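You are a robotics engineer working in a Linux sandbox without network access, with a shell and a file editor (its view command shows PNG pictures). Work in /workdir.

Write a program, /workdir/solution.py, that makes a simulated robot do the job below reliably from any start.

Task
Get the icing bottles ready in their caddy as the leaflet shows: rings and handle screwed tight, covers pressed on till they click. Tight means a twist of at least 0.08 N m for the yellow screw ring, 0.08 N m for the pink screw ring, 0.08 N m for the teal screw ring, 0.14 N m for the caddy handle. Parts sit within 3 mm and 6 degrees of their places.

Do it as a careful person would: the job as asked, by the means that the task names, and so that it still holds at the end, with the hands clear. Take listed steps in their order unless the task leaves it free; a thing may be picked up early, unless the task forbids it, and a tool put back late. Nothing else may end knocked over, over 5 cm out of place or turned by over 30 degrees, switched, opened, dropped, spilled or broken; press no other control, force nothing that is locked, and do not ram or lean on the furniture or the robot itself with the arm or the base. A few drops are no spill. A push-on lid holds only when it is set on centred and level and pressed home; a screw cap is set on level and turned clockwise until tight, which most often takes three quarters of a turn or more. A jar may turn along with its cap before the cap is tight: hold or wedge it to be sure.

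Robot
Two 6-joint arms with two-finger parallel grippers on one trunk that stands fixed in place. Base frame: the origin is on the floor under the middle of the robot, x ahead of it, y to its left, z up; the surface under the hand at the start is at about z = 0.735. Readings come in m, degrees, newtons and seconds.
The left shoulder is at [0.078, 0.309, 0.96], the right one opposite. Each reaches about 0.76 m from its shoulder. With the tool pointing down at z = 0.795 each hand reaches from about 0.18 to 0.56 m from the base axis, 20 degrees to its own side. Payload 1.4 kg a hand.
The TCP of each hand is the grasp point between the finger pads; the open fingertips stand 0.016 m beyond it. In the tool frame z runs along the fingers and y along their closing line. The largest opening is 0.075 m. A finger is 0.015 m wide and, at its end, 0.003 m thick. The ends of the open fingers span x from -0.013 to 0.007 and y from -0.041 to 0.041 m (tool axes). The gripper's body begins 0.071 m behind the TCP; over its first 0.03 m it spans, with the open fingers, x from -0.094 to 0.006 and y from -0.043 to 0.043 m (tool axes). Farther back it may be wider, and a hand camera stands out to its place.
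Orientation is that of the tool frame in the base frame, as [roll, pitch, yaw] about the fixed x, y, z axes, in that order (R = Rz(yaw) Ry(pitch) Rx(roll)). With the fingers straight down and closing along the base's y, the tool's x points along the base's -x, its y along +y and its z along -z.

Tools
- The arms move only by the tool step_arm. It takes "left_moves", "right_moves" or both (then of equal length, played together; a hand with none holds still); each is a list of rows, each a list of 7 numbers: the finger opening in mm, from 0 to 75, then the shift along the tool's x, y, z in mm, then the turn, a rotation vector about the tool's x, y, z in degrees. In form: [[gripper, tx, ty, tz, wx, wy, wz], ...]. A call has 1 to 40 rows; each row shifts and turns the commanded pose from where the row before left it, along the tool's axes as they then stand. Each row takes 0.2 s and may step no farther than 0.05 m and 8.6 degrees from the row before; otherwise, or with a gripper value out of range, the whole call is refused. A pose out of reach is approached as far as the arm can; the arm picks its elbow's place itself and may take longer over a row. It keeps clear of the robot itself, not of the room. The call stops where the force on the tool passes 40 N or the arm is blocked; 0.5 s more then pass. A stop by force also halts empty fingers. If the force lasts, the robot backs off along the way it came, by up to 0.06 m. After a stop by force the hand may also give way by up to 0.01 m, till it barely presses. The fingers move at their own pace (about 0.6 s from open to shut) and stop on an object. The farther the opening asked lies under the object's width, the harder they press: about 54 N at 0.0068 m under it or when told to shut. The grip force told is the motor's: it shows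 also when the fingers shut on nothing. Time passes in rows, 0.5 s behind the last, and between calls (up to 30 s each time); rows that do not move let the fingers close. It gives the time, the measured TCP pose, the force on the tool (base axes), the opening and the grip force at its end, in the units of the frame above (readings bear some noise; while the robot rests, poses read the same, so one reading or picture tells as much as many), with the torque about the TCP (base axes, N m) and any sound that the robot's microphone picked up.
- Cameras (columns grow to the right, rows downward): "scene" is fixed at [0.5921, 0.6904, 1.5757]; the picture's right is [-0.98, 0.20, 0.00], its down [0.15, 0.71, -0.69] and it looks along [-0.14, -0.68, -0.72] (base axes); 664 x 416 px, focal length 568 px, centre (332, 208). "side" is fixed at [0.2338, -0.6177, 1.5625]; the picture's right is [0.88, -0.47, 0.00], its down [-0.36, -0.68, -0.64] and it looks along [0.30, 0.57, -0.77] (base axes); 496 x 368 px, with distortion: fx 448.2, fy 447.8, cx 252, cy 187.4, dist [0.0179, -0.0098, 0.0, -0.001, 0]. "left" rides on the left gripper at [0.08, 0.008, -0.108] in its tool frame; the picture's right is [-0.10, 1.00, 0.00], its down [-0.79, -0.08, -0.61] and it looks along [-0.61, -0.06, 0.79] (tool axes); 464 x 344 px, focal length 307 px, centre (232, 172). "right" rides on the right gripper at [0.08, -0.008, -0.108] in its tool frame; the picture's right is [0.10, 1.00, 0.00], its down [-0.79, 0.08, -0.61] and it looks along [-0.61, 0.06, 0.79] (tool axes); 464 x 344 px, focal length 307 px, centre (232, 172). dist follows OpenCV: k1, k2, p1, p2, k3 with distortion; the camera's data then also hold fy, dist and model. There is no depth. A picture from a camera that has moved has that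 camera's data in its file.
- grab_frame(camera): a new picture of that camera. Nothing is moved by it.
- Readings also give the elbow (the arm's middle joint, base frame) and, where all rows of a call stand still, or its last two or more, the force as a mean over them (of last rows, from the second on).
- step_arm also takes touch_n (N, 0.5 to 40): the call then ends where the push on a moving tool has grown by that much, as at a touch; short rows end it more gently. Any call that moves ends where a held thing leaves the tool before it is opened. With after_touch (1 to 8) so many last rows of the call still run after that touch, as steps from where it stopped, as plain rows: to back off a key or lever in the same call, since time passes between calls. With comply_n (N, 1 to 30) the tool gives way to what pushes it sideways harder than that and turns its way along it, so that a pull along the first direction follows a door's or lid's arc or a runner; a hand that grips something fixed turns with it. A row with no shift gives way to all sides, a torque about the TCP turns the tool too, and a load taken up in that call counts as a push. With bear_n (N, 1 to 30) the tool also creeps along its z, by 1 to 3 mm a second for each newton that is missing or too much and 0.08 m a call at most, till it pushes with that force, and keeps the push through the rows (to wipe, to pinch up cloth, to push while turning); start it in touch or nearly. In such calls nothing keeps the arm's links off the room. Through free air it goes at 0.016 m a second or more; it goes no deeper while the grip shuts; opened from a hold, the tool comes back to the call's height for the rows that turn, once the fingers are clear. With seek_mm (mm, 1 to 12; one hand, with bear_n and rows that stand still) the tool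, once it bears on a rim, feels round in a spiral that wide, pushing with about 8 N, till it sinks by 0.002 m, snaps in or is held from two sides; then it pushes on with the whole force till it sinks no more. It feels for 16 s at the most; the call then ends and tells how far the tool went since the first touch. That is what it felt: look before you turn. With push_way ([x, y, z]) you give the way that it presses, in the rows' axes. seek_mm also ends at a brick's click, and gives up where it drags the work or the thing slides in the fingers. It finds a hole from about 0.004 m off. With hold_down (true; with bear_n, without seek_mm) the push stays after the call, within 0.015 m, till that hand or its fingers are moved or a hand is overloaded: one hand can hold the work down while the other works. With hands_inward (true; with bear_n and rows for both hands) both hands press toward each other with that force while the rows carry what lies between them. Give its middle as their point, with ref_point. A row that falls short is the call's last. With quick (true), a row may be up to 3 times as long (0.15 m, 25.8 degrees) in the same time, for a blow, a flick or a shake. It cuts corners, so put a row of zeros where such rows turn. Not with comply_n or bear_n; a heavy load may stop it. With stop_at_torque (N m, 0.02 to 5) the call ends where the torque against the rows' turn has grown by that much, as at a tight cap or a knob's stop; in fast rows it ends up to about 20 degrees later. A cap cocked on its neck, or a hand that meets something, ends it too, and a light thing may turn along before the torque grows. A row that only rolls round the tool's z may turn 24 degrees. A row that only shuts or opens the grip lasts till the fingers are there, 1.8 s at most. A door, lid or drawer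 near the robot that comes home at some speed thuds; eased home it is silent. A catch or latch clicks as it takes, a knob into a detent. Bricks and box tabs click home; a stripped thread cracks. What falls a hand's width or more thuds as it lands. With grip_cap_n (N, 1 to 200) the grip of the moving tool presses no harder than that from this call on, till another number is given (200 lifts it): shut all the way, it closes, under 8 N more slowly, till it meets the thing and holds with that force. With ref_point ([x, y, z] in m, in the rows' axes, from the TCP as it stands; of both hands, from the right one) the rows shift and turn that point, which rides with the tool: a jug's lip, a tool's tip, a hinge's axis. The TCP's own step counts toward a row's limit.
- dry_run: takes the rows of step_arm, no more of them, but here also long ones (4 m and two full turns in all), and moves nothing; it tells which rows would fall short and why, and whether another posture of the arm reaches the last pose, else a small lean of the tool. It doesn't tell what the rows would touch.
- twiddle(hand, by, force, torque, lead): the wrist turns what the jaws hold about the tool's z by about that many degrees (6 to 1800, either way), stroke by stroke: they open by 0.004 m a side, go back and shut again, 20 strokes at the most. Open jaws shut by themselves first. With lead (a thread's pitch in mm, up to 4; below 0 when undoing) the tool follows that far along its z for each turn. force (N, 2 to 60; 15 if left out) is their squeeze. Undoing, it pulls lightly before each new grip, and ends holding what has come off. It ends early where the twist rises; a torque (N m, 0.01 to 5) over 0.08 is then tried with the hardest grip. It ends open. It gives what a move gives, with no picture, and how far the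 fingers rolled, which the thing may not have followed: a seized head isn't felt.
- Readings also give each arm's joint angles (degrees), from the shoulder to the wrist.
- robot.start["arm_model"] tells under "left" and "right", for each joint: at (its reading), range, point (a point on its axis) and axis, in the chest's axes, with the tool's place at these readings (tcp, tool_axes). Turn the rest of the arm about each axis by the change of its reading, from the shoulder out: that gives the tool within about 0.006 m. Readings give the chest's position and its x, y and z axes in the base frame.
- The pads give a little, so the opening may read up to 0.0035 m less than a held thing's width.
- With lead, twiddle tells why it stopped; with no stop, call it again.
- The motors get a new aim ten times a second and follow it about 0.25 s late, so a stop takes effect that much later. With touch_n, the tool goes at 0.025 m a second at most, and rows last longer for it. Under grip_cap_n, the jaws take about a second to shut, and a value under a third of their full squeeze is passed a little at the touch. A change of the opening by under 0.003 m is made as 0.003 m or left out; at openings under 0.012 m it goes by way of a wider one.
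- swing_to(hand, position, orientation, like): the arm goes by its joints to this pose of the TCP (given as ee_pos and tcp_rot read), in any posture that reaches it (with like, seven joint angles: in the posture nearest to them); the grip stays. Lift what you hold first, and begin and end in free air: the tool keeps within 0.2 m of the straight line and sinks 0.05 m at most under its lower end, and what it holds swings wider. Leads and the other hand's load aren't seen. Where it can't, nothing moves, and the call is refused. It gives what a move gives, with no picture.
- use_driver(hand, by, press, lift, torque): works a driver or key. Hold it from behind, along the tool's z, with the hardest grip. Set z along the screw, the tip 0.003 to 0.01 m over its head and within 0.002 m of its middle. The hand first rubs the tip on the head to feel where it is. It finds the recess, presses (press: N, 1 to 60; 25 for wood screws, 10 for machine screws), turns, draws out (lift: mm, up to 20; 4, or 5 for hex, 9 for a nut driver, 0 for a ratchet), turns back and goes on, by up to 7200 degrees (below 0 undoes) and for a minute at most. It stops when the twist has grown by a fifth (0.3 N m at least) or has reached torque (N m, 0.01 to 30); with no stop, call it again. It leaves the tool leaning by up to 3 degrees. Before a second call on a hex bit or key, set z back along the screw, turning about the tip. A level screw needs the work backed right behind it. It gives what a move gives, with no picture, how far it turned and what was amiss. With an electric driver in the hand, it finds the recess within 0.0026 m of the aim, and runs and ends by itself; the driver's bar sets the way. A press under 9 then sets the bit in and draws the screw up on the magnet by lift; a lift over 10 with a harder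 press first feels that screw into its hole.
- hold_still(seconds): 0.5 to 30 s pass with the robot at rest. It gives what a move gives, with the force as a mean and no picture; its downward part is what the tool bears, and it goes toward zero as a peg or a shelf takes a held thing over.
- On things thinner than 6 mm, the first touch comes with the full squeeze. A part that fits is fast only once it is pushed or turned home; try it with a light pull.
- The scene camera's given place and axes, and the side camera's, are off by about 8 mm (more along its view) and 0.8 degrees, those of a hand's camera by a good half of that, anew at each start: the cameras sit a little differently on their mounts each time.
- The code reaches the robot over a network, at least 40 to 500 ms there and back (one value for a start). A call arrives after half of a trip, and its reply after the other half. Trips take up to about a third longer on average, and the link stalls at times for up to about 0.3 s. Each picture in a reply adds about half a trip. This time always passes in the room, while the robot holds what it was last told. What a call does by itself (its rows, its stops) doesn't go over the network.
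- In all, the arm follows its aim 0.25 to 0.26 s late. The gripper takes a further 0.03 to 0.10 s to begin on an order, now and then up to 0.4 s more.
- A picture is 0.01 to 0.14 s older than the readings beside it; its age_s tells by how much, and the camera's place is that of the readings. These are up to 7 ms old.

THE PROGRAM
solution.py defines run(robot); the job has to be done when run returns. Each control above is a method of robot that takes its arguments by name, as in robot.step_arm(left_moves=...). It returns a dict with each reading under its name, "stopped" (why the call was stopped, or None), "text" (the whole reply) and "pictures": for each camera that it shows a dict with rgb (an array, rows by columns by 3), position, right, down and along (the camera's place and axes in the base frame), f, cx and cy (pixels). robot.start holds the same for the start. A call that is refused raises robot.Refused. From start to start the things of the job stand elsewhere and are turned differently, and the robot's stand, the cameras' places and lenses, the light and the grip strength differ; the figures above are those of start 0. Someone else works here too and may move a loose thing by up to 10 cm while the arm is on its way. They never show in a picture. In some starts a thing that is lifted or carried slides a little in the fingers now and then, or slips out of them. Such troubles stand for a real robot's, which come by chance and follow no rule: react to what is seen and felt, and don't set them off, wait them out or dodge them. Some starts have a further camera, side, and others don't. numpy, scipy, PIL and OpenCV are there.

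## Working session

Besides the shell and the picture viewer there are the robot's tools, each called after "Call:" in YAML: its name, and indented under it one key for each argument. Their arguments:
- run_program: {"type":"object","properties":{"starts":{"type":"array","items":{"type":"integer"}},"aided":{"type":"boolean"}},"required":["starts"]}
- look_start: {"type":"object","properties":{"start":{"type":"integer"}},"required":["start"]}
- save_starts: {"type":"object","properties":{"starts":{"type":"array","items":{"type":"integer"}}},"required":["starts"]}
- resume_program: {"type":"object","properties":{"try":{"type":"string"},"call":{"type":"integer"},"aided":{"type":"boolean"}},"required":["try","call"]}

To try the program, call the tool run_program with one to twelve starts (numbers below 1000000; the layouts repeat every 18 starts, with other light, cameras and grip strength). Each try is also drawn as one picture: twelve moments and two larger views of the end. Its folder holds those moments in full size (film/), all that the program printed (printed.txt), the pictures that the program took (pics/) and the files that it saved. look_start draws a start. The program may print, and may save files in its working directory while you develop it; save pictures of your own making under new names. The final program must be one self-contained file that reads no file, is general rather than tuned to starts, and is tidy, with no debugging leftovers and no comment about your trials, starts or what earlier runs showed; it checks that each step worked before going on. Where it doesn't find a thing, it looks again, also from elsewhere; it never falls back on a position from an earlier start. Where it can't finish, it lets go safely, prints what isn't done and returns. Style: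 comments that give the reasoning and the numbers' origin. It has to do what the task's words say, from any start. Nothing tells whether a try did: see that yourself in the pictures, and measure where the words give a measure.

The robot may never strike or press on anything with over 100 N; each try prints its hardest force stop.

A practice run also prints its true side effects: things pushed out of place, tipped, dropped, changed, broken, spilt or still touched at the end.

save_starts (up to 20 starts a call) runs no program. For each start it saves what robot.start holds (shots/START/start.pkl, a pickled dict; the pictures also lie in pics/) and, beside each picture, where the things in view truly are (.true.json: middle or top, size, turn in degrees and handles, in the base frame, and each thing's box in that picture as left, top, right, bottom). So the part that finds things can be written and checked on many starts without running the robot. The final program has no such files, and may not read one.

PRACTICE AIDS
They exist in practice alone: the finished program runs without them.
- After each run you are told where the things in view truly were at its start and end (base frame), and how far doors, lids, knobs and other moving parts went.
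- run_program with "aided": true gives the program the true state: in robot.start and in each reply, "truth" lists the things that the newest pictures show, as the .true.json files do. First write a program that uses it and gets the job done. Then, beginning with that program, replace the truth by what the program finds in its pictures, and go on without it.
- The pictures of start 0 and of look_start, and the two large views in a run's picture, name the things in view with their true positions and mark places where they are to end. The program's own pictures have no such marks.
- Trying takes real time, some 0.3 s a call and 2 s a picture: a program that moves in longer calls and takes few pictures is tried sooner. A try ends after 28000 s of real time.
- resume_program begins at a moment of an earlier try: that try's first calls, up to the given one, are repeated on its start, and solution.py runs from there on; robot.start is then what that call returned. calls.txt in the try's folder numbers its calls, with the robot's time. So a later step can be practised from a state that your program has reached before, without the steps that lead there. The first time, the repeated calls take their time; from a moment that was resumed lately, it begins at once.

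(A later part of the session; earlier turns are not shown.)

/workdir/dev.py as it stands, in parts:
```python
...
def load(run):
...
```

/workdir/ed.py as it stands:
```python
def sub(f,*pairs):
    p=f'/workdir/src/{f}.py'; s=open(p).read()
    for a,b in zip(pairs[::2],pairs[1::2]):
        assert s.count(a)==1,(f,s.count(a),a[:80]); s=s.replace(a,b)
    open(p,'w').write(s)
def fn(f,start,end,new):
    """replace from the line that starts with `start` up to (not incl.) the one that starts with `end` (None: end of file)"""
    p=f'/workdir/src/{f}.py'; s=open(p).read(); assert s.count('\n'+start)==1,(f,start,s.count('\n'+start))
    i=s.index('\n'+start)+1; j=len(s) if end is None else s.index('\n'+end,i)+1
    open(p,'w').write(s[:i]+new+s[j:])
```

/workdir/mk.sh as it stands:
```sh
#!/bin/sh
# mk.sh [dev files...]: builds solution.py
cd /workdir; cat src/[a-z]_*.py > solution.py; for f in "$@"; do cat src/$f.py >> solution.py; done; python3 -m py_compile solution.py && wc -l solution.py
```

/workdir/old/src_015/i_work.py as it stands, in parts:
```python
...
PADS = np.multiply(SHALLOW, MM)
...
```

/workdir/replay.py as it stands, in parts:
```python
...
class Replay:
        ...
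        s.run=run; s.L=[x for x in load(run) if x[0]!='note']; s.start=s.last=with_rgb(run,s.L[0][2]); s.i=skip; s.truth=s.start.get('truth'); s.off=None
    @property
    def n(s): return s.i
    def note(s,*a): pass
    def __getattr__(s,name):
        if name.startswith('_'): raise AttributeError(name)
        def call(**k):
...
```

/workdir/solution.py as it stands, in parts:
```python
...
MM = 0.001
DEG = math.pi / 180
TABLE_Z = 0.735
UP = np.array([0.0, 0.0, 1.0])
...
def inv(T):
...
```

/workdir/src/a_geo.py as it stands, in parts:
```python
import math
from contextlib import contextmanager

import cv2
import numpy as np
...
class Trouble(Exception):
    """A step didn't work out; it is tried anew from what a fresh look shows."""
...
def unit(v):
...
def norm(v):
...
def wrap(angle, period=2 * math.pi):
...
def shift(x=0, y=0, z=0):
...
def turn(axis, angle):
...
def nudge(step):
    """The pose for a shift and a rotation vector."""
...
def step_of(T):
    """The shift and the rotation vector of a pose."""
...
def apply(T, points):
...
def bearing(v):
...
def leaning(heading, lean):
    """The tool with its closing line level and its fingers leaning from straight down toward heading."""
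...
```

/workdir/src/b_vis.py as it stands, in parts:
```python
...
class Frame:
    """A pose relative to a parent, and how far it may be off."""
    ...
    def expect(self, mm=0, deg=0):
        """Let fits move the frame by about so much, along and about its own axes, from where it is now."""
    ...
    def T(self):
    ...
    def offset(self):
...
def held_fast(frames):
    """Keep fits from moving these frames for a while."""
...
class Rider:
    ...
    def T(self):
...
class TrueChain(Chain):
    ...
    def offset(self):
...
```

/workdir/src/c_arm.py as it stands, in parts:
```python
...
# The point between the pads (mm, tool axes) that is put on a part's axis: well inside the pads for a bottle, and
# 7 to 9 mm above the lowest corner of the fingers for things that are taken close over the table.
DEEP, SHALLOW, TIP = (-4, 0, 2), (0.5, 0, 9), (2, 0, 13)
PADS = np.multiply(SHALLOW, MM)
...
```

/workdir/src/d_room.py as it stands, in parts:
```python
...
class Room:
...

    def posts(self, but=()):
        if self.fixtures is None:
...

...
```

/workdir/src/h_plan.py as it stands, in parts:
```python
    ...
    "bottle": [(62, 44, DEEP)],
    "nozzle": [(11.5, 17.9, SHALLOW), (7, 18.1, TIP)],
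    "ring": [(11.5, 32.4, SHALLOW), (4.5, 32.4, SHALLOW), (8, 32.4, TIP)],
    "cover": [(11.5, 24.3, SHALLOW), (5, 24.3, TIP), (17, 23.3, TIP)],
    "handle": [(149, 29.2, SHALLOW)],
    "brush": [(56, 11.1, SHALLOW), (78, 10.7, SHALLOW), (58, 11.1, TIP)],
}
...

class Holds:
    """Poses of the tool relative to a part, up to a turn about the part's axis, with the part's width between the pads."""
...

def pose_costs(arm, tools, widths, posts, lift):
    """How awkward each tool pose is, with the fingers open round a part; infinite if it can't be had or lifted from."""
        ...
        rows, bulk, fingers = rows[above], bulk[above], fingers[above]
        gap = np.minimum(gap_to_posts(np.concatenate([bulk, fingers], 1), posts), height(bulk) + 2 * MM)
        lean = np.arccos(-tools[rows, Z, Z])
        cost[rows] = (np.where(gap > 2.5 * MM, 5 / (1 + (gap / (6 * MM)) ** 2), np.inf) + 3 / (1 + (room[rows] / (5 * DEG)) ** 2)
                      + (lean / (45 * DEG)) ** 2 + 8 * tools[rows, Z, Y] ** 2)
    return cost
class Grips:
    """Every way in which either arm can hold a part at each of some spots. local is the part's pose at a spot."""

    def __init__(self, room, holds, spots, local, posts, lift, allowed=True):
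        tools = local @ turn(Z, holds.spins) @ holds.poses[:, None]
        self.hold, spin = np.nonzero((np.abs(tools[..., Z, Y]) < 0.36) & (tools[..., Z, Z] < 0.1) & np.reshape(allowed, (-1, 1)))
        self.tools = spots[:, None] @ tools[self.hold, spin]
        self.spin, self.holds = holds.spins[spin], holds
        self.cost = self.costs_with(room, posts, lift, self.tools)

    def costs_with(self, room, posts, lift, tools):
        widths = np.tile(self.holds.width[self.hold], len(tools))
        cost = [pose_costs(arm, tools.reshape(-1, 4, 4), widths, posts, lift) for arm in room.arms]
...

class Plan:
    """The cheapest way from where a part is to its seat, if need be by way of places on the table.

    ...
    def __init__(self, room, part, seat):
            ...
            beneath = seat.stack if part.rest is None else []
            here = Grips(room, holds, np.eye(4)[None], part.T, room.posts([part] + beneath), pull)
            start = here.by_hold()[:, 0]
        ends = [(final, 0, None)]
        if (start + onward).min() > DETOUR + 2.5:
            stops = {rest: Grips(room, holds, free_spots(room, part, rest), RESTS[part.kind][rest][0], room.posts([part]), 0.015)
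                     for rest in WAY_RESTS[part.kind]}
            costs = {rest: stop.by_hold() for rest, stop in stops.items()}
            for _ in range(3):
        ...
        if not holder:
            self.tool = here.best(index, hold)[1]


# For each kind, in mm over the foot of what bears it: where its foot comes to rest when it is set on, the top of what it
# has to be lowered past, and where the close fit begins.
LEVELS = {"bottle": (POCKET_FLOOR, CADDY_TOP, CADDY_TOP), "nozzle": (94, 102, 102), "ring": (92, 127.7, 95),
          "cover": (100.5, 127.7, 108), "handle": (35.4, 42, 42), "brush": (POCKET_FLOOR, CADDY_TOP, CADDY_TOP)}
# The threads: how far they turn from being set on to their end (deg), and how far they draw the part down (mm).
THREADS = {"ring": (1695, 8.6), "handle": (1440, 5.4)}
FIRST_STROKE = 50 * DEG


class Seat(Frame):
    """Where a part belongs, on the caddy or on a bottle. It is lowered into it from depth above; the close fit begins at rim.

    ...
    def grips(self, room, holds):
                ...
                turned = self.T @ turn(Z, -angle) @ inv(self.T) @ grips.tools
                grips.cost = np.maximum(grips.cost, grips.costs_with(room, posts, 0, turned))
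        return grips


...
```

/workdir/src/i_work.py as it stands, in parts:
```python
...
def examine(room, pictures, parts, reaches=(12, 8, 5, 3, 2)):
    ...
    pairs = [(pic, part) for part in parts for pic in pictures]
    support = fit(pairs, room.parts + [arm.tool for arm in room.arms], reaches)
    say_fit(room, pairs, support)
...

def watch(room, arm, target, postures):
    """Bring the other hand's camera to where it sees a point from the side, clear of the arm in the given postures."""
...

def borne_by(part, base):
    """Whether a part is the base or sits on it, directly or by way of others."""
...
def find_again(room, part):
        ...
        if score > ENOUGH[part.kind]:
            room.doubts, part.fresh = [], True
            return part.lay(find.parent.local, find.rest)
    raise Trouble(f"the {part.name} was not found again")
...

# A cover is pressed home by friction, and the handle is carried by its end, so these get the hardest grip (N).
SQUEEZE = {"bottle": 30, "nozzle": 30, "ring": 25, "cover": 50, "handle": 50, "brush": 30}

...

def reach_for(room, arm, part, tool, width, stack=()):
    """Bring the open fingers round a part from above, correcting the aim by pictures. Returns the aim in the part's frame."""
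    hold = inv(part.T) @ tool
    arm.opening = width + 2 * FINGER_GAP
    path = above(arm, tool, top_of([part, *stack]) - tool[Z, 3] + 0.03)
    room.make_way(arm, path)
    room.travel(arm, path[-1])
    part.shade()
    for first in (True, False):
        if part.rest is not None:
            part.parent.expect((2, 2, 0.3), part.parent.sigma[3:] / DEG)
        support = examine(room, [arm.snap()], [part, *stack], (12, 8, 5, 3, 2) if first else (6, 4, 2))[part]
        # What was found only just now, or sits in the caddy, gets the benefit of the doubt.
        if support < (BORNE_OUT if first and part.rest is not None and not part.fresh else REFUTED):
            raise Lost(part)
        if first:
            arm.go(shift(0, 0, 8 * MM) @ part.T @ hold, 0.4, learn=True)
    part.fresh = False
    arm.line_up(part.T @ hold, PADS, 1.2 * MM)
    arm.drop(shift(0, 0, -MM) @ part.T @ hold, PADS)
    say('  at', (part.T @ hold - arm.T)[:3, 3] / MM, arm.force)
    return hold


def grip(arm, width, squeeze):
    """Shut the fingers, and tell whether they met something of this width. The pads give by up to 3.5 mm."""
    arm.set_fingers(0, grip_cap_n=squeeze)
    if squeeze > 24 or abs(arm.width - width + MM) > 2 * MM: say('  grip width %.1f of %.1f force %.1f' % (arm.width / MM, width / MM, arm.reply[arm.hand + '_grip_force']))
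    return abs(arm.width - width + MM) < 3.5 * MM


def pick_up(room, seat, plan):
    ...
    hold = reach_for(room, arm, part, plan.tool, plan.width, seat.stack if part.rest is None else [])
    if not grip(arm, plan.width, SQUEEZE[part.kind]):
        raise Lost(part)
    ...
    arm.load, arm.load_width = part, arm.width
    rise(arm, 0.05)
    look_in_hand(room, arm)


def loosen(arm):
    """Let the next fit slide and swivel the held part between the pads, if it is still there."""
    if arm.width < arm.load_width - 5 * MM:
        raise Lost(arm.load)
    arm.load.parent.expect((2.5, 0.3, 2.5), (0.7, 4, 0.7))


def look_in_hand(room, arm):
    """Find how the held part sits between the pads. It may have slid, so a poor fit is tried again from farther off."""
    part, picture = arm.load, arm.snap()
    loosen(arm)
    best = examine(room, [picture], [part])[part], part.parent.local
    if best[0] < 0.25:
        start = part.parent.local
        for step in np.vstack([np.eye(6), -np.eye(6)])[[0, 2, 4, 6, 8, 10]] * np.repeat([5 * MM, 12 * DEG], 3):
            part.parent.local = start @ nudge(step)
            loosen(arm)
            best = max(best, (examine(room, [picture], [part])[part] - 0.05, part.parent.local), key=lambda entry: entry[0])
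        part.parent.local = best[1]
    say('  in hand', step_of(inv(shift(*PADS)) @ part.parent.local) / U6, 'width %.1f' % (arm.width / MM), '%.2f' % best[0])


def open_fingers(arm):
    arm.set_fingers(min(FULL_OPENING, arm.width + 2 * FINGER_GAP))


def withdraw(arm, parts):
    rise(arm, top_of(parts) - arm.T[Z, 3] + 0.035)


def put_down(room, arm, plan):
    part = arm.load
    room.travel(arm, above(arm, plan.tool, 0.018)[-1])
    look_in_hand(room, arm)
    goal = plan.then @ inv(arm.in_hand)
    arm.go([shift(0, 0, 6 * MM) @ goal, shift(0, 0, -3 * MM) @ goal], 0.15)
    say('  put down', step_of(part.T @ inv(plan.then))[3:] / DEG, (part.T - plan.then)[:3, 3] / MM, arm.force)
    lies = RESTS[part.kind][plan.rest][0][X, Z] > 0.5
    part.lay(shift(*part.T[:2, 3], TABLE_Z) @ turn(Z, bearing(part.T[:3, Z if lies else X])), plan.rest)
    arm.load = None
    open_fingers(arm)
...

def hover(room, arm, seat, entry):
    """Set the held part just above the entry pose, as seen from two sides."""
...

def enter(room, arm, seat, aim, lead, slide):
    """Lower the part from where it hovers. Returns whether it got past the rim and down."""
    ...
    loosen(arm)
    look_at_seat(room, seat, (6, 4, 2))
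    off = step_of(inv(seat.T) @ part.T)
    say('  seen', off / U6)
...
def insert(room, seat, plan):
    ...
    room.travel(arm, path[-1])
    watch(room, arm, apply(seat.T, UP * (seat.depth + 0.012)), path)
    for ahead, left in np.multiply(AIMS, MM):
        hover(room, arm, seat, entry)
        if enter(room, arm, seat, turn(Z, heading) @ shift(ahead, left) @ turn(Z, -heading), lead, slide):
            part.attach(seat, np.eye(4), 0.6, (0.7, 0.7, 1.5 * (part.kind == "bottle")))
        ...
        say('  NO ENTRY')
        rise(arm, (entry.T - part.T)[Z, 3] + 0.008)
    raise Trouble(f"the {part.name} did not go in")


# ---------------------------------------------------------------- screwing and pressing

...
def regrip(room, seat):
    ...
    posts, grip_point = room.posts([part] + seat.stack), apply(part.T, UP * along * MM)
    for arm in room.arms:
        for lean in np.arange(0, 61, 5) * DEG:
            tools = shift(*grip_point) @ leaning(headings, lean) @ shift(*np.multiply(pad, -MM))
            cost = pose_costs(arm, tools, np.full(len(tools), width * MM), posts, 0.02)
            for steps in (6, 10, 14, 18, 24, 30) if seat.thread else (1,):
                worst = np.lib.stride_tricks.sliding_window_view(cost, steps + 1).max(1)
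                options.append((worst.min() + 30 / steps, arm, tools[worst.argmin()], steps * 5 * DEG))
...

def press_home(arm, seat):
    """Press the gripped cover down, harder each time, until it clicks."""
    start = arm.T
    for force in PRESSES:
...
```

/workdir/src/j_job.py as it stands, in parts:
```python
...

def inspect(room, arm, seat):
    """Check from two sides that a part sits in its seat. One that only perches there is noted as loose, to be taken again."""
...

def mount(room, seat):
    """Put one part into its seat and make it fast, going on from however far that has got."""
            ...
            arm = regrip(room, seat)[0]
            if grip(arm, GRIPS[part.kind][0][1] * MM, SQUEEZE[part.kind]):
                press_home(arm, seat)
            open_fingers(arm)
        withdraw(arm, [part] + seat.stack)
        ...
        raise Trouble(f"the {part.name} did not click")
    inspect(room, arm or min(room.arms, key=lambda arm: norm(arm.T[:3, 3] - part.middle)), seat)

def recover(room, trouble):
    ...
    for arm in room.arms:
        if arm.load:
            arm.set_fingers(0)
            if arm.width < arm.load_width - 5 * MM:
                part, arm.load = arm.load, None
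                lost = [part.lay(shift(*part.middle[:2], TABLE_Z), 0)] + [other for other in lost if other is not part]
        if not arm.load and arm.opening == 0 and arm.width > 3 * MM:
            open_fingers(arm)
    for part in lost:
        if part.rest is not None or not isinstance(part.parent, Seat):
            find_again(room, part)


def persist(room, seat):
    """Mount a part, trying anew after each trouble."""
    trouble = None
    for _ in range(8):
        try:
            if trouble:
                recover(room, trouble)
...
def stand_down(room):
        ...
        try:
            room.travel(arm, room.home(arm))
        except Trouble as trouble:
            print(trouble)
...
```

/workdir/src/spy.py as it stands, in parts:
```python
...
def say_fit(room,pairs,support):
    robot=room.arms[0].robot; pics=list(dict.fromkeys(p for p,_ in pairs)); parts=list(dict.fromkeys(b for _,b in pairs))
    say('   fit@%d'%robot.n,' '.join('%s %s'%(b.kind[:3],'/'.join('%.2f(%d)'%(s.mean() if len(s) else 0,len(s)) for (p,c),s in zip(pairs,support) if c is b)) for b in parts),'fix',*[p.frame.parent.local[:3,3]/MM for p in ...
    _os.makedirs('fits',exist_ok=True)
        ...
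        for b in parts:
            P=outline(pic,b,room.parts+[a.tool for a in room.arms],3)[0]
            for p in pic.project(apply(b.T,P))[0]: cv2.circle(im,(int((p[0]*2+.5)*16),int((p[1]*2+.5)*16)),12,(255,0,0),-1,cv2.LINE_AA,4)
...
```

```bash
cd /workdir; cat > tmp/e1.py <<'EOF'
import sys; sys.path.insert(0,'/workdir')
from ed import *
sub('h_plan',
'''    "nozzle": [(11.5, 17.9, SHALLOW), (7, 18.1, TIP)],''','''    "nozzle": [(12.5, 18, SHALLOW), (8, 18.1, TIP)],''',
'''    "handle": [(149, 29.2, SHALLOW)],
    "brush": [(56, 11.1, SHALLOW), (78, 10.7, SHALLOW), (58, 11.1, TIP)],''',
'''    "handle": [(149, 29.8, SHALLOW), (149, 29.8, TIP), (105, 11.9, SHALLOW), (105, 11.9, TIP), (45, 11.9, TIP)],
    "brush": [(56, 11.6, SHALLOW), (78, 11.4, SHALLOW), (58, 11.6, TIP)],''')
fn('h_plan','class Holds:','def pose_costs','''def has_slid(arm):
    """Whether a small part has moved so far across its axis that the pads have it only by their edges."""
    slip = arm.load.parent.local[:3, 3] - PADS
    return arm.load.kind != "bottle" and norm(np.cross(slip, arm.in_hand[:3, Z])) > 5.5 * MM


class Holds:
    """Poses of the tool relative to a part, up to a turn about the part's axis, with the part's width between the pads."""

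    def __init__(self, part, holder=None):
        holds = [(shift(0, 0, along * MM) @ leaning(0, lean), width * MM, pad)
                 for along, width, pad in GRIPS[part.kind] for lean in np.arange(-180, 180, 4) * DEG]
        if part.kind == "cover":
            # Held by its ends, a cover can be taken with the hand leaning across it.
            holds += [(shift(0, 0, part.length / 2) @ turn(X, math.pi / 2), part.length, pad) for pad in (TIP, BRINK)]
        holds = [(pose @ shift(*np.multiply(pad, -MM)), width, {TIP: 2, BRINK: 10}.get(pad, 0)) for pose, width, pad in holds]
        holds = [(pose, width, cost) for pose, width, cost in holds if gap_between(carried(pose, BODY_BALLS), part.balls) > 3 * MM
                 and gap_between(carried(pose, finger_balls(width)), part.balls[part.balls[:, 3] > 0.75 * width]) > 3 * MM]
        if holder:
            # A part that is held as planned but for a few millimetres can go where it was planned to.
            planned = inv(shift(*PADS) @ part.local)
            slip = step_of(inv(shift(*PADS)) @ part.parent.local)
            near = norm(slip[:3]) < 6 * MM and norm(slip[3:]) < 12 * DEG
            holds += [(planned, holder.width, 8 if near else 60), (inv(holder.in_hand), holder.width, 0)]
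        self.poses, self.width, self.cost = (np.array(column) for column in zip(*holds))
        self.shaky = (np.arange(len(holds)) >= len(holds) - 2) * bool(holder and has_slid(holder))
        self.square = part.kind == "bottle"


''')
sub('h_plan',
'''        gap = np.minimum(gap_to_posts(np.concatenate([bulk, fingers], 1), posts), height(bulk) + 2 * MM)
''','''        gap = np.min([gap_to_posts(np.concatenate([bulk, fingers], 1), posts), height(bulk) + 2 * MM,
                      gap_to_posts(bulk, STAND) - 15 * MM], 0)
''',
'''+ (lean / (45 * DEG)) ** 2 + 8 * tools[rows, Z, Y] ** 2)''','''+ (lean / (45 * DEG)) ** 2 + 8 * tools[rows, Z, Y] ** 2 + arm.aversion(q[rows]))''',
'''    """Every way in which either arm can hold a part at each of some spots. local is the part's pose at a spot."""

    def __init__(self, room, holds, spots, local, posts, lift, allowed=True):
        tools = local @ turn(Z, holds.spins) @ holds.poses[:, None]
        self.hold, spin = np.nonzero((np.abs(tools[..., Z, Y]) < 0.36) & (tools[..., Z, Z] < 0.1) & np.reshape(allowed, (-1, 1)))
        self.tools = spots[:, None] @ tools[self.hold, spin]
        self.spin, self.holds = holds.spins[spin], holds
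''','''    """Every way in which either arm can hold a part at each of some spots. local is the part's pose at a spot.

    A thorough search goes in finer steps, and lets the closing line slope by up to 41 degrees instead of 21.
    """

    def __init__(self, room, holds, spots, local, posts, lift, allowed=True, thorough=False):
        step, slope = (2, 0.66) if thorough else (10, 0.36)
        tools = local @ turn(Z, np.arange(0, 360, 90 if holds.square else step) * DEG) @ holds.poses[:, None]
        self.hold, spin = np.nonzero((np.abs(tools[..., Z, Y]) < slope) & (tools[..., Z, Z] < 0.1) & np.reshape(allowed, (-1, 1)))
        self.tools, self.holds = spots[:, None] @ tools[self.hold, spin], holds
''',
'''class Plan:
''','''def way_stops(room, part, holds):
    return {rest: Grips(room, holds, free_spots(room, part, rest), RESTS[part.kind][rest][0], room.posts([part]), 0.015)
            for rest in WAY_RESTS[part.kind]}


class Plan:
''',
'''            here = Grips(room, holds, np.eye(4)[None], part.T, room.posts([part] + beneath), pull)
            start = here.by_hold()[:, 0]
''','''            for thorough in (False, True):
                here = Grips(room, holds, np.eye(4)[None], part.T, room.posts([part] + beneath), pull, thorough=thorough)
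                start = here.by_hold()[:, 0]
                if start.min() < 3:
                    break
''',
'''            stops = {rest: Grips(room, holds, free_spots(room, part, rest), RESTS[part.kind][rest][0], room.posts([part]), 0.015)
                     for rest in WAY_RESTS[part.kind]}
''','''            stops = way_stops(room, part, holds)
''',
'''            self.tool = here.best(index, hold)[1]
''','''            self.tool = here.best(index, hold)[1]


class PlanAside:
    """The easiest place on the table for a held part that is given up."""

    def __init__(self, room, arm):
        holds = Holds(arm.load, arm)
        ends = [(grips.best(room.arms.index(arm), len(holds.width) - 1), rest) for rest, grips in way_stops(room, arm.load, holds).items()]
        (cost, self.tool), self.rest = min(ends, key=lambda end: end[0][0])
        if np.isinf(cost):
            raise Trouble(f"no place was found to put the {arm.load.name} down")
        self.then = self.tool @ arm.in_hand
''',
'''                grips.cost = np.maximum(grips.cost, grips.costs_with(room, posts, 0, turned))
''','''                grips.cost = np.maximum(grips.cost, grips.costs_with(room, posts, 0, turned))
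        grips.cost += 12 * holds.shaky[grips.hold]
''')
sub('c_arm','''# 7 to 9 mm above the lowest corner of the fingers for things that are taken close over the table.
DEEP, SHALLOW, TIP = (-4, 0, 2), (0.5, 0, 9), (2, 0, 13)''','''# 7 to 9 mm above the lowest corner of the fingers for things that are taken close over the table. At the edge of
# the arm's reach the fingertips alone have to do.
DEEP, SHALLOW, TIP, BRINK = (-4, 0, 2), (0.5, 0, 9), (2, 0, 13), (4.2, 0, 18.6)''')

fn('i_work','def watch(','def borne_by','''def loosen(arm):
    """Let fits slide and swivel the held part between the pads, from where it is now."""
    arm.load.parent.expect((2.5, 0.3, 2.5), (0.7, 2.5, 0.7))


def find_in_hand(room, arm, pictures, setting=()):
    """Find how the held part sits between the pads, after fitting the hand and the parts of the setting round it.

    It may have slid by more than the edges on it are apart, so its fit is started from several poses.
    """
    part, grip, bodies = arm.load, arm.load.parent, room.bodies
    if arm.width < arm.load_width - 5 * MM:
        raise Lost(part)
    if setting:
        arm.tool.expect(1.5, 0.15)
        fit([(pic, body) for body in (arm.tool, *setting) for pic in pictures], bodies, (12, 8, 5, 3, 2))
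    lever = norm(apply(part.local, part.balls[:, :3])).max() + 0.02
    slide, rise_, swivel = np.eye(6)[[0, 2, 4]] * np.array([[MM], [MM], [MM / lever]])
    steps = [k * way for way in (slide, rise_, swivel) for k in (-8, -4, 4, 8)] + [0 * slide, -12 * swivel, 12 * swivel]
    for scale in (1, 2.5):
        start, tries = grip.local, []
        with held_fast(pic.frame.parent for pic in pictures):
            for step in steps:
                grip.local = start @ nudge(scale * step)
                support = np.concatenate(fit([(pic, part) for pic in pictures], bodies, (8, 5, 3, 2)))
                # Chance edges bear an outline out by about 0.12. Slips are rare, but of any size.
                tries.append(((support - 0.12).sum() - 2 * np.log1p((grip.offset() / grip.sigma) ** 2 / 4).sum(), grip.local))
        grip.local = max(tries, key=lambda entry: entry[0])[1]
        if (np.abs(grip.offset()) > 1.5 * grip.sigma).any():
            loosen(arm)
        support = examine(room, pictures, [part, arm.tool, *setting], (3, 2))
        if support[part] > BORNE_OUT:
            break
    say('  in hand', step_of(inv(shift(*PADS)) @ grip.local) / U6, 'width %.1f' % (arm.width / MM), '%.2f' % support[part])
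    return support


def clear_route(room, arm, q):
    """The legs of a way to a posture that keeps clear of the other arm, or None."""
    if np.abs(q - arm.q).max() < 2 * DEG:
        return []
    try:
        legs = room.route(arm, q)
    except Trouble:
        return None
    return legs if all(room.apart(arm, leg) for leg in legs) else None


def lookouts(room, arm, seat, points, postures, count):
    """One or two postures in which the other hand's camera sees both sides of a part, at some points on its axis.

    They keep clear of the arm in the given postures, and look across the line of sight of its camera and of each other.
    """
    other, target = arm.partner, points.mean(0)
    other.opening = FULL_OPENING
    q, eyes = room.views(other, target, 120, np.arange(0.18, 0.56, 0.03))
    moves = 0.4 * np.abs(q - other.q).max(1) + 0.7
    seen = apply(inv(other.T @ other.camera.local), target)
    if other.width > 0.07 and (np.abs(seen[:2] * 307 - np.array([0, -45]) * seen[Z]) < 45 * seen[Z]).all():
        q, eyes, moves = np.vstack([q, other.q]), np.vstack([eyes, apply(other.T, other.camera.local[:3, 3])]), np.r_[moves, 0]
    distance, way = norm(eyes - target), unit(eyes - target)
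    sides = points[:, None, None] + np.array([-1, 1])[:, None, None] * unit(np.cross(way, UP)) * seat.part.spans[0, 2]
    hiders = [part for part in room.parts[1:] if part not in [seat.part] + seat.stack] + [arm.tool]
    shown = unhidden(np.broadcast_to(eyes, sides.shape).reshape(-1, 3), sides.reshape(-1, 3), hiders, 2 * MM).reshape(-1, len(q))
    line = np.concatenate([target + way[:, None] * np.arange(0.035, 0.2, 0.012)[:, None], np.zeros((len(q), 14, 1))], 2)
    behind_arm = ramp(-gap_between(line, arm_balls(arm.chain, arm.q)), -0.015, 0.005)
    # The hand's own camera doesn't see the handle's foot, so there its direction doesn't matter.
    own = unit(apply(arm.T, arm.camera.local[:3, 3]) - target) * (seat.part.kind != "handle")
    cost = (distance / 0.1 + 3 * (way @ own) ** 2 + 6 * (way[:, Z] - 0.4) ** 2 + 6 * (1 - shown.mean(0)) + 4 * behind_arm
            + moves + other.aversion(q))
    busy, sectors, best = bulk_of(arm, postures).reshape(-1, 4), np.round(bearing(way) / (10 * DEG)), []
    for sector in np.unique(sectors):
        rows = np.nonzero(sectors == sector)[0]
        free = (k for k in rows[np.argsort(cost[rows])][:60] if gap_between(busy, bulk_of(other, q[k])) > ARM_GAP)
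        best += islice((k for k in islice(free, 3) if clear_route(room, other, q[k]) is not None), 1)
    choices = [(count * cost[k] + 12 * (count - 1), [k]) for k in best]
    if count > 1:
        choices += [(cost[i] + cost[k] + 0.6 / (math.sin(bearing(way[i]) - bearing(way[k])) ** 2 + 0.01), [i, k])
                    for i, k in combinations(best, 2)]
    if not choices:
        raise Trouble("the other hand found no place to watch from")
    for k in min(choices)[1]: say('  watch d %.2f angle %.0f az %.0f elev %.0f shown %.2f arm %.1f cost %.1f' % (distance[k], np.arccos(way[k] @ own) / DEG, bearing(way[k]) / DEG, np.arcsin(way[k, Z]) / DEG, shown[:, k].mean(), behind_arm[k], cost[k]))
    return q[min(choices)[1]]


def look_at_seat(room, arm, seat, views):
    """Fit a part that is at or over its seat, and what bears the seat, to pictures from both hands. Returns its support."""
    other, caddy, pictures = arm.partner, room.parts[0], []
    for q in in_order(other, views):
        legs = clear_route(room, other, q)
        if legs:
            room.follow(other, legs)
        if legs is not None:
            pictures.append(other.snap())
    pictures.append(arm.snap())
    caddy.parent.expect((1, 1, 0.2), (0, 0, 0.6))
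    setting = [caddy] + seat.stack
    support = find_in_hand(room, arm, pictures, setting) if arm.load else examine(room, pictures, [seat.part] + setting)
    if support[caddy] < REFUTED:
        raise Lost(caddy)
    return support[seat.part]


''')
sub('i_work','''    support = fit(pairs, room.parts + [arm.tool for arm in room.arms], reaches)''','''    support = fit(pairs, room.bodies, reaches)''',
'slide, rise_, swivel = np.eye','across, along, swivel = np.eye',
'for way in (slide, rise_, swivel) for k in (-8, -4, 4, 8)] + [0 * slide,','for way in (across, along, swivel) for k in (-8, -4, 4, 8)] + [0 * swivel,',
'''            room.doubts, part.fresh = [], True
            return part.lay(find.parent.local, find.rest)''','''            room.doubts, part.fresh, spot = [], True, find.parent.local
            if part.kind == "caddy":
                # With bottles in it the caddy looks much the same after a third of a turn.
                angle = bearing((inv(part.parent.local) @ spot)[:3, X])
                spot = spot @ turn(Z, wrap(angle, 120 * DEG) - angle)
            return part.lay(spot, find.rest)''',
'''# A cover is pressed home by friction, and the handle is carried by its end, so these get the hardest grip (N).
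SQUEEZE = {"bottle": 30, "nozzle": 30, "ring": 25, "cover": 50, "handle": 50, "brush": 30}''',
'''# The grip (N) for carrying and for setting in. Small round parts creep out of a hard grip, so it is kept light until they
# have to be steered against something. The handle is carried by its end, which takes the hardest.
SQUEEZE = {"bottle": (30, 30), "nozzle": (12, 20), "ring": (12, 25), "cover": (12, 25), "handle": (50, 50), "brush": (12, 25)}''')
fn('i_work','def reach_for(','def grip(','''def reach_for(room, arm, part, tool, width, stack=()):
    """Bring the open fingers round a part from above, correcting the aim by pictures. Returns the aim in the part's frame."""
    hold = inv(part.T) @ tool
    arm.opening = min(width + 2 * FINGER_GAP, FULL_OPENING)
    clear = top_of([part, *stack]) - TABLE_Z - height(carried(tool, finger_balls(arm.opening)))
    path = above(arm, tool, clear + 0.018)
    room.make_way(arm, path)
    room.travel(arm, path[-1])
    part.shade()
    # The aim is put right while the fingertips are still over the part, and once more when they are beside it.
    for look, level in enumerate((max(clear + 3 * MM, 8 * MM), 8 * MM, None)):
        if part.rest is not None:
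            part.parent.expect((2, 2, 0.3), part.parent.sigma[3:] / DEG)
        support = examine(room, [arm.snap()], [part, *stack], (6, 4, 2) if look else (12, 8, 5, 3, 2))[part]
        # What was found only just now, or sits in the caddy, gets the benefit of the doubt.
        if support < (REFUTED if look or part.rest is None or part.fresh else BORNE_OUT):
            raise Lost(part)
        if level and not arm.go(shift(0, 0, level) @ part.T @ hold, 0.4, learn=True) and arm.stopped:
            raise Trouble(f"the hand was stopped on its way to the {part.name}: {arm.reply['stopped']}")
    part.fresh = False
    arm.line_up(part.T @ hold, PADS, 1.2 * MM)
    arm.drop(shift(0, 0, -MM) @ part.T @ hold, PADS)
    miss = apply(part.T @ hold, PADS) - apply(arm.T, PADS)
    say('  at', miss / MM, arm.force)
    if norm(miss[:2]) > 5 * MM or abs(miss[Z]) > 4.5 * MM:
        raise Trouble(f"the fingers did not get round the {part.name}")
    return hold


''')
sub('i_work','if not grip(arm, plan.width, SQUEEZE[part.kind]):','if not grip(arm, plan.width, SQUEEZE[part.kind][0]):',
'''    rise(arm, 0.05)
    look_in_hand(room, arm)
''','''    loosen(arm)
    rise(arm, 0.05)
    find_in_hand(room, arm, [arm.snap()])
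''',
'''    look_in_hand(room, arm)
    goal = plan.then''','''    find_in_hand(room, arm, [arm.snap()])
    goal = plan.then''')
s=open('/workdir/src/i_work.py').read()
i=s.index('def loosen(arm):\n    """Let the next fit'); j=s.index('def open_fingers'); s=s[:i]+s[j:]; open('/workdir/src/i_work.py','w').write(s)
fn('i_work','def hover(','def enter(','''def hover(room, arm, seat, entry, views):
    """Set the held part just above the entry pose, as seen from several sides."""
    for last in (False, False, False, True):
        look_at_seat(room, arm, seat, views)
        off = step_of(inv(entry.T) @ arm.load.T)
        say('  over', off / U6)
        if last or norm(off[:2]) < 3 * MM and 3 * MM < off[Z] < 12 * MM and norm(off[3:]) < 1.5 * DEG:
            return
        arm.go(shift(0, 0, 7 * MM) @ entry.T @ inv(arm.in_hand), 0.3, learn=True)


''')
sub('i_work','def enter(room, arm, seat, aim, lead, slide):','def enter(room, arm, seat, aim, lead, slide, views):',
'    look_at_seat(room, seat, (6, 4, 2))\n','    look_at_seat(room, arm, seat, views)\n',
'''    watch(room, arm, apply(seat.T, UP * (seat.depth + 0.012)), path)
    for ahead, left in np.multiply(AIMS, MM):
        hover(room, arm, seat, entry)
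        if enter(room, arm, seat, turn(Z, heading) @ shift(ahead, left) @ turn(Z, -heading), lead, slide):''',
'''    arm.set_fingers(0, grip_cap_n=SQUEEZE[part.kind][1])
    # What has to show is the part's foot and what it goes on. Where its own camera sees little of that, it takes two views.
    points = np.vstack([apply(seat.T, UP * seat.depth), apply(part.T, UP * np.array([[2], [8], [16]]) * MM)])
    views = lookouts(room, arm, seat, points, path, 2 if part.kind in ("nozzle", "handle") else 1)
    for ahead, left in np.multiply(AIMS, MM):
        hover(room, arm, seat, entry, views)
        if enter(room, arm, seat, turn(Z, heading) @ shift(ahead, left) @ turn(Z, -heading), lead, slide, views):''',
'''        rise(arm, (entry.T - part.T)[Z, 3] + 0.008)
''','''        rise(arm, (entry.T - part.T)[Z, 3] + 0.008)
        loosen(arm)
        if has_slid(arm):
            break
''',
'''    """Press the gripped cover down, harder each time, until it clicks."""
''','''    """Press the gripped cover down, harder each time, until it clicks. That is done by friction, so with the hardest grip."""
    if not grip(arm, GRIPS["cover"][0][1] * MM, 50):
        return
''')
sub('d_room','''    def posts(self, but=()):''','''    @property
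    def bodies(self):
        return self.parts + [arm.tool for arm in self.arms]

    def posts(self, but=()):''')
sub('a_geo','from contextlib import contextmanager\n','from contextlib import contextmanager\nfrom itertools import combinations, islice\n')

fn('j_job','def inspect(','def mount(','''def inspect(room, seat, arm=None):
    """Check from two sides, in doubt from more, that a part sits in its seat. One that doesn't is noted as loose."""
    part = seat.part
    arm = arm or min(room.arms, key=lambda arm: norm(arm.T[:3, 3] - part.middle))
    meant, play = shift(*part.local[:2, 3], -seat.travel) if seat.thread and seat.fast else part.local, part.sigma
    points = apply(part.T, UP * part.length * np.array([[0.5], [0.7], [0.9]]))
    # Rings and covers hide much of what tells them from the things beneath, and one that came fast is surely there.
    least = BORNE_OUT if part.kind in ("bottle", "nozzle", "brush") else 0 if seat.fast else REFUTED
    for count in (1, 2):
        views = lookouts(room, arm, seat, points, arm.q[None], count)
        part.local = meant
        part.expect(3, (4, 4, 4 * (part.kind == "bottle")))
        try:
            support, seen = look_at_seat(room, arm, seat, views), part.T
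        finally:
            off = step_of(inv(meant) @ part.local)
            part.local, part.prior, part.sigma = meant, meant, play
        say('  final', off / U6, '%.2f' % support, tstr(arm.robot, part, True))
        if support >= least and off[Z] < 4 * MM and norm(off[:2]) < 4 * MM and norm(off[3:]) < 9 * DEG:
            return
        arm.partner.bad_goals.append(views[0])
    if support < least or not seat.thread and part.kind != "cover":
        part.attach(Frame(seen), np.eye(4), 1, (2, 2, 0))
        raise Lost(part) if support < least else Trouble(f"the {part.name} sits askew")
    if seat.thread and seat.turned < seat.thread - 200 * DEG and seat.fast:
        seat.fast = False
        raise Trouble(f"the {part.name} stopped short of its thread's end")


''')
sub('j_job','''            if grip(arm, GRIPS[part.kind][0][1] * MM, SQUEEZE[part.kind]):
                press_home(arm, seat)
''','''            press_home(arm, seat)
''','''    inspect(room, arm or min(room.arms, key=lambda arm: norm(arm.T[:3, 3] - part.middle)), seat)''','''    inspect(room, seat, arm)''',
'''    for arm in room.arms:
        if arm.load:
            arm.set_fingers(0)''','''    for arm in room.arms:
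        if arm.goal is not None:
            arm.bad_goals.append(arm.goal)
        arm.goal = None
        if arm.load:
            arm.set_fingers(0)''',
'''        if part.rest is not None or not isinstance(part.parent, Seat):
            find_again(room, part)
''','''        if isinstance(part.parent, Seat):
            inspect(room, part.parent)
        else:
            find_again(room, part)
''',
'''    trouble = None
    for _ in range(8):''','''    trouble = None
    for arm in room.arms:
        arm.goal, arm.bad_goals = None, []
    for _ in range(10):''',
'''        try:
            room.travel(arm, room.home(arm))''','''        try:
            if arm.load:
                put_down(room, arm, PlanAside(room, arm))
            elif arm.opening == 0 and arm.width > 3 * MM:
                open_fingers(arm)
            room.travel(arm, room.home(arm))''')
sub('spy',"for b in parts),'fix'","for b in parts if hasattr(b,'kind')),'fix'","outline(pic,b,room.parts+[a.tool for a in room.arms],3)","outline(pic,b,room.bodies,3)")
EOF
python3 tmp/e1.py && ./mk.sh spy go; cat r2.py dev.py replay.py | head -90
```

```text
2252 solution.py
from replay import *
G=lib('spy'); globals().update({k:v for k,v in G.items() if not k.startswith('__') and k not in('load','runs')})
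NAMES={'bottle caddy':'caddy','piping nozzle':'nozzle','nozzle cover':'cover','caddy handle':'handle','nozzle brush':'brush'}
def tname(t): return NAMES.get(t['name'],t['name'].replace(' icing','').replace(' screw',''))
def topview(room,s=2):
    im=cv2.resize(np.dstack([(room.free_table>0)*120+np.minimum(room.free_table*1500,100)]*3).astype('uint8'),None,fx=s,fy=s,interpolation=cv2.INTER_NEAREST)
    px=lambda x,y:(int((y-WORK_AREA[0,1])/CELL*s),int((x-WORK_AREA[0,0])/CELL*s))
    for posts,c in((room.fixtures,(255,0,0)),([p for q in room.parts for p in q.posts],(0,0,255))):
        for p in posts: cv2.line(im,px(*p[:2]),px(*p[2:4]),c,max(1,int(2*p[4]/CELL*s)))
    return np.ascontiguousarray(im[::-1,::-1])
if __name__=='__main__':
  ims=[]
  for run in runs(11):
    if not os.path.exists(f'runs/{run}/survey.pkl'): continue
    room,pics=undump(f'runs/{run}/survey.pkl'); tr=load(run)[0][2]['truth']
    print(run[9:],' '.join('%s%.1f'%(p.kind[0],min([norm(p.middle[:2]-t['centre'][:2])/MM for t in tr if tname(t)==p.name] or [-1])) for p in room.parts))
    map_table(room,pics); ims.append(topview(room))
  mont(ims[:6],2,'tmp/p.png')
import pickle,sys,json,glob,os
os.environ.setdefault('OMP_NUM_THREADS','1')
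import numpy as np, cv2
from PIL import Image
from mont import mont
np.set_printoptions(precision=3,suppress=True,linewidth=170)
def lib(*names):
    g={'__name__':'sol'}
    for f in sorted(glob.glob('/workdir/src/[a-z]_*.py'))+['/workdir/src/%s.py'%n for n in names]: exec(compile(open(f).read(),f,'exec'),g)
    return g
def load(run):
    out=[]
    with open(f'/workdir/runs/{run}/log.pkl','rb') as f:
        try:
            while True: out.append(pickle.load(f))
        except (EOFError,pickle.UnpicklingError): pass
    files={}
    for p in sorted(glob.glob(f'/workdir/runs/{run}/pics/*.png'),key=lambda p:int(os.path.basename(p).split('_')[0])): files.setdefault(p.split('_')[-1][:-4],[]).append(p)
    for x in out:
        if x[0] not in('note','refused'):
            for c,d in x[2].get('pictures',{}).items():
                if files.get(c): d['file']=files[c].pop(0)
    return out
def with_rgb(run,r):
    r=dict(r); r['pictures']={c:dict(d,rgb=np.array(Image.open(d['file']).convert('RGB'))) for c,d in r.get('pictures',{}).items()}
    return r
def runs(n): return sorted((os.path.basename(p) for p in glob.glob('/workdir/runs/%03d_*'%n)),key=lambda s:int(s.split('start')[1]))
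def overlay(G,pic,bodies,others=(),box=None,out=640,flip=True,gamma=1.0,focus=None,pad=24):
    pts=[];foc=[]; box=tuple(box) if isinstance(box,np.ndarray) else box
    for b in bodies:
        P,N,K=G['outline'](pic,b,others)
        if len(P):
            pts.append(pic.project(G['apply'](b.T,P))[0])
            if focus is None or b in focus: foc.append(pts[-1])
    pts=np.vstack(pts) if pts else np.zeros((0,2))
    if box=='auto' and foc:
        foc=np.vstack(foc); lo,hi=foc.min(0),foc.max(0); m=(lo+hi)/2; w=max(hi-lo)+pad; box=(m[0]-w/2,m[1]-w/2,w,w)
    if box is None or box=='auto': box=(0,0,*pic.size)
    s=out/box[2]
    M=np.array([[s,0,-box[0]*s],[0,s,-box[1]*s]])
    im=cv2.warpAffine(np.ascontiguousarray((255*(pic.rgb/255.)**gamma).astype('uint8')),M,(out,int(box[3]*s)),flags=cv2.INTER_CUBIC)
    for p in pts:
        q=(p-box[:2])*s
        if np.abs(q).max()<5000: cv2.circle(im,(int(q[0]*16),int(q[1]*16)),12,(255,0,0),-1,cv2.LINE_AA,4)
    return np.ascontiguousarray(im[::-1,::-1]) if flip else im
from fake import *
class Replay:
    """answers with a run's logged replies; strict=False lets the arguments differ"""
    class Refused(Exception): pass
    class End(BaseException): pass
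    def __init__(s,run,skip=0):
        s.run=run; s.L=[x for x in load(run) if x[0]!='note']; s.start=s.last=with_rgb(run,s.L[0][2]); s.i=skip; s.truth=s.start.get('truth'); s.off=None
    @property
    def n(s): return s.i
    def note(s,*a): pass
    def __getattr__(s,name):
        if name.startswith('_'): raise AttributeError(name)
        def call(**k):
            s.i+=1
            if s.i>=len(s.L): raise s.End('log ends')
            n,a,r=s.L[s.i]
            if n=='refused': raise s.Refused(r[1])
            if n!=name or set(a)!=set(k): raise s.End(f'call {s.i}: {name} {list(k)} but logged {n} {list(a)}')
            if 'time_s' in r: s.last=r
            if name=='grab_frame' and r.get('truth'): s.truth=r['truth']
            return with_rgb(s.run,r)
        return call
```

```bash
cd /workdir; cat > r3.py <<'EOF'
from r2 import *
import time
def room_of(s,robot=None):
    fs=sorted(glob.glob(f'/workdir/runs/*_start{s}/ck00_*'))
    if fs: room=undump(fs[-1],robot)
    else:
        room,pics=undump(f'/workdir/runs/011_start{s}/survey.pkl',robot); room.doubts=[]; map_table(room,pics); room.margin=0.025
    room.parts=[Part(p.kind,p.colour).lay(p.parent.local,p.rest) for p in room.parts]
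    for a,b in zip(room.arms,room.arms[::-1]): a.partner=b; a.goal=None; a.bad_goals=[]; a.sure=True
    return room
def virtual(room):
    out=[]
    for seat in seats_in_order(room.parts):
        p=seat.part; s=p.kind[:2]+':'; t=time.time()
        try:
            for k in range(4):
                P=Plan(room,p,seat); a=P.arm; lean=lambda T:np.arccos(-T[2,2])/DEG
                if k==0: s+='%.1f '%P.cost
                s+='%s%.0f'%(a.hand[0],lean(P.tool))+('w%.0f'%(P.width/MM) if p.kind in('handle',) or P.width>0.03 and p.kind=='cover' else ''); a.load=p; a.width=P.width; p.attach(Frame(shift(*PADS),Frame(P.tool)),inv(P.tool@shift(*PADS))@p.T)
                P=Plan(room,p,seat); a.load=None; s+='>%.0f'%lean(P.tool)
                if P.rest is None: break
                s+='s%d '%P.rest; p.lay(P.then@inv(RESTS[p.kind][P.rest][0]),P.rest)
        except Trouble as e: s+='FAIL'
        for a in room.arms: a.load=None
        p.attach(seat,np.eye(4)); out.append(s+(' (%.0fs)'%(time.time()-t) if time.time()-t>15 else ''))
    return out
if __name__=='__main__':
  for s in sys.argv[1:]:
    print(s,' | '.join(virtual(room_of(s))[3:]),flush=True)
EOF
(timeout 560 python3 r3.py 0 1 2 3 4 5 6 > tmp/o1.txt 2>&1 &  timeout 560 python3 r3.py 7 8 9 10 11 12 13 > tmp/o2.txt 2>&1; wait); cat tmp/o1.txt tmp/o2.txt
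```

```text
0 no:2.0 r36>36 | no:3.0 r44>44 | no:1.6 l32>32 | ri:1.9 r36>36 | ri:1.5 r28>28 | ri:0.8 r16>16 | co:6.0 r34>64 | co:3.3 r33>64 | co:3.1 r33>64 | ha:5.4 l5w12>5s0 l31w30>56 (26s) | br:0.9 l4>4
1 no:0.9 l16>16 | no:1.5 r24>24 | no:0.6 r8>8 | ri:1.3 r24>24 | ri:0.7 l8>8 | ri:0.6 r12>12 | co:3.2 r33>64 | co:6.2 r7>7s0 r33>64 (22s) | co:5.0 r49>48 | ha:4.3 r15w30>76 | br:0.9 l4>4
2 no:2.0 l32>32 | no:0.8 l16>16 | no:1.1 r24>24 | ri:2.4 l40>40 | ri:2.1 r36>36 | ri:4.0 r48>48 | co:FAIL | co:6.1 r5>5s0 r33>64 (19s) | co:3.1 r33>64 | ha:6.3 l13w12>9s0 l31w30>56 (15s) | br:1.1 l8>8
3 no:0.8 r12>12 | no:0.7 l12>12 | no:0.9 l20>20 | ri:1.0 r20>20 | ri:0.5 r8>8 | ri:0.7 r12>12 | co:7.3 r29>29s0 l33>64 (23s) | co:3.4 r33>64 | co:3.2 r33>64 | ha:6.3 l23w12>21s0 r31w30>56 (23s) | br:1.0 l4>4
4 no:3.2 r48>48 | no:1.5 l28>28 | no:1.4 r28>28 | ri:4.6 r48>48 | ri:2.7 r40>40 | ri:1.6 r32>32 | co:7.1 r3>3s0 r33>64 (26s) | co:6.6 r5>5s0 r33>64 (16s) | co:10.7 r41w31>7s0 r33>64 (17s) | ha:5.7 l11w30>11s0 l31w30>56 | br:1.9 l16>16
5 no:3.9 r48>48 | no:0.7 l4>4 | no:2.4 r40>40 | ri:1.3 l24>24 | ri:1.7 r32>32 | ri:3.2 r44>44 | co:6.5 r13>13s0 l33>64 (23s) | co:6.2 r7>7s0 r33>64 (27s) | co:3.3 r33>64 | ha:7.1 l20w30>88 | br:1.2 l4>4
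6 no:2.7 r44>44 | no:1.6 r32>32 | no:0.5 l8>8 | ri:2.5 l40>40 | ri:1.1 l16>16 | ri:0.8 l0>0 | co:6.4 r3>3s0 r33>64 (23s) | co:11.0 r47>47s0 l33>64 (25s) | co:3.2 r33>64 | ha:5.6 l36w30>52 | br:1.2 l0>0
7 no:0.7 r4>4 | no:0.9 r8>8 | no:1.4 r20>20 | ri:0.8 r16>16 | ri:2.1 r28>28 | ri:0.5 r8>8 | co:5.9 r34>64 | co:6.1 r3>3s0 r33>64 (21s) | co:5.5 r50>48 | ha:5.6 r5w12>5s0 r31w30>56 (22s) | br:1.2 l12>12
8 no:2.6 l44>44 | no:1.1 l16>16 | no:0.6 l4>4 | ri:3.0 l44>44 | ri:2.7 r40>40 | ri:1.0 l16>16 | co:3.6 r33>64 | co:6.3 r15>15s0 r33>64 (21s) | co:5.4 r49>48 | ha:5.3 l1w12>1s0 l31w30>56 (27s) | br:1.1 l4>4
9 no:2.2 r40>40 | no:0.5 l4>4 | no:4.4 r52>52 | ri:1.1 l24>24 | ri:2.0 r36>36 | ri:0.9 l20>20 | co:7.1 r23>23s0 l33>64 (24s) | co:6.4 r3>3s0 r33>64 (19s) | co:5.2 r49>48 | ha:8.0 l22w12>9s0 r31w30>56 (25s) | br:1.1 l8>8
10 no:2.0 r36>36 | no:0.8 r8>8 | no:0.7 l8>8 | ri:3.2 r40>40 | ri:1.1 l20>20 | ri:1.7 r32>32 | co:6.5 r3>3s0 r33>64 (22s) | co:5.2 r49>48 | co:3.4 r33>64 | ha:3.8 l11w30>76 | br:1.0 l4>4
11 no:1.6 r32>32 | no:1.4 r24>24 | no:1.2 r20>20 | ri:1.8 r36>36 | ri:2.1 l36>36 | ri:1.8 r36>36 | co:3.3 r33>64 | co:5.3 r49>48 | co:6.3 r7>7s0 r33>64 (21s) | ha:3.0 l29w30>60 | br:1.0 l4>4
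12 no:0.6 r8>8 | no:0.7 r12>12 | no:0.6 r8>8 | ri:1.1 r24>24 | ri:0.5 r8>8 | ri:0.6 r8>8 | co:6.3 r1>1s0 r33>64 (16s) | co:6.8 r21>21s0 r33>64 (24s) | co:3.6 r33>64 | ha:5.8 l18w30>72 (17s) | br:1.1 l8>8
13 no:0.9 l20>20 | no:0.6 l12>12 | no:2.9 l40>40 | ri:2.9 l44>44 | ri:1.9 r36>36 | ri:3.5 r48>48 | co:6.3 r5>5s0 l33>64 (26s) | co:5.4 l53>44 | co:6.2 r3>3s0 r33>64 (23s) | ha:5.9 l19w30>19s0 l31w30>56 (25s) | br:1.2 l12>12
```

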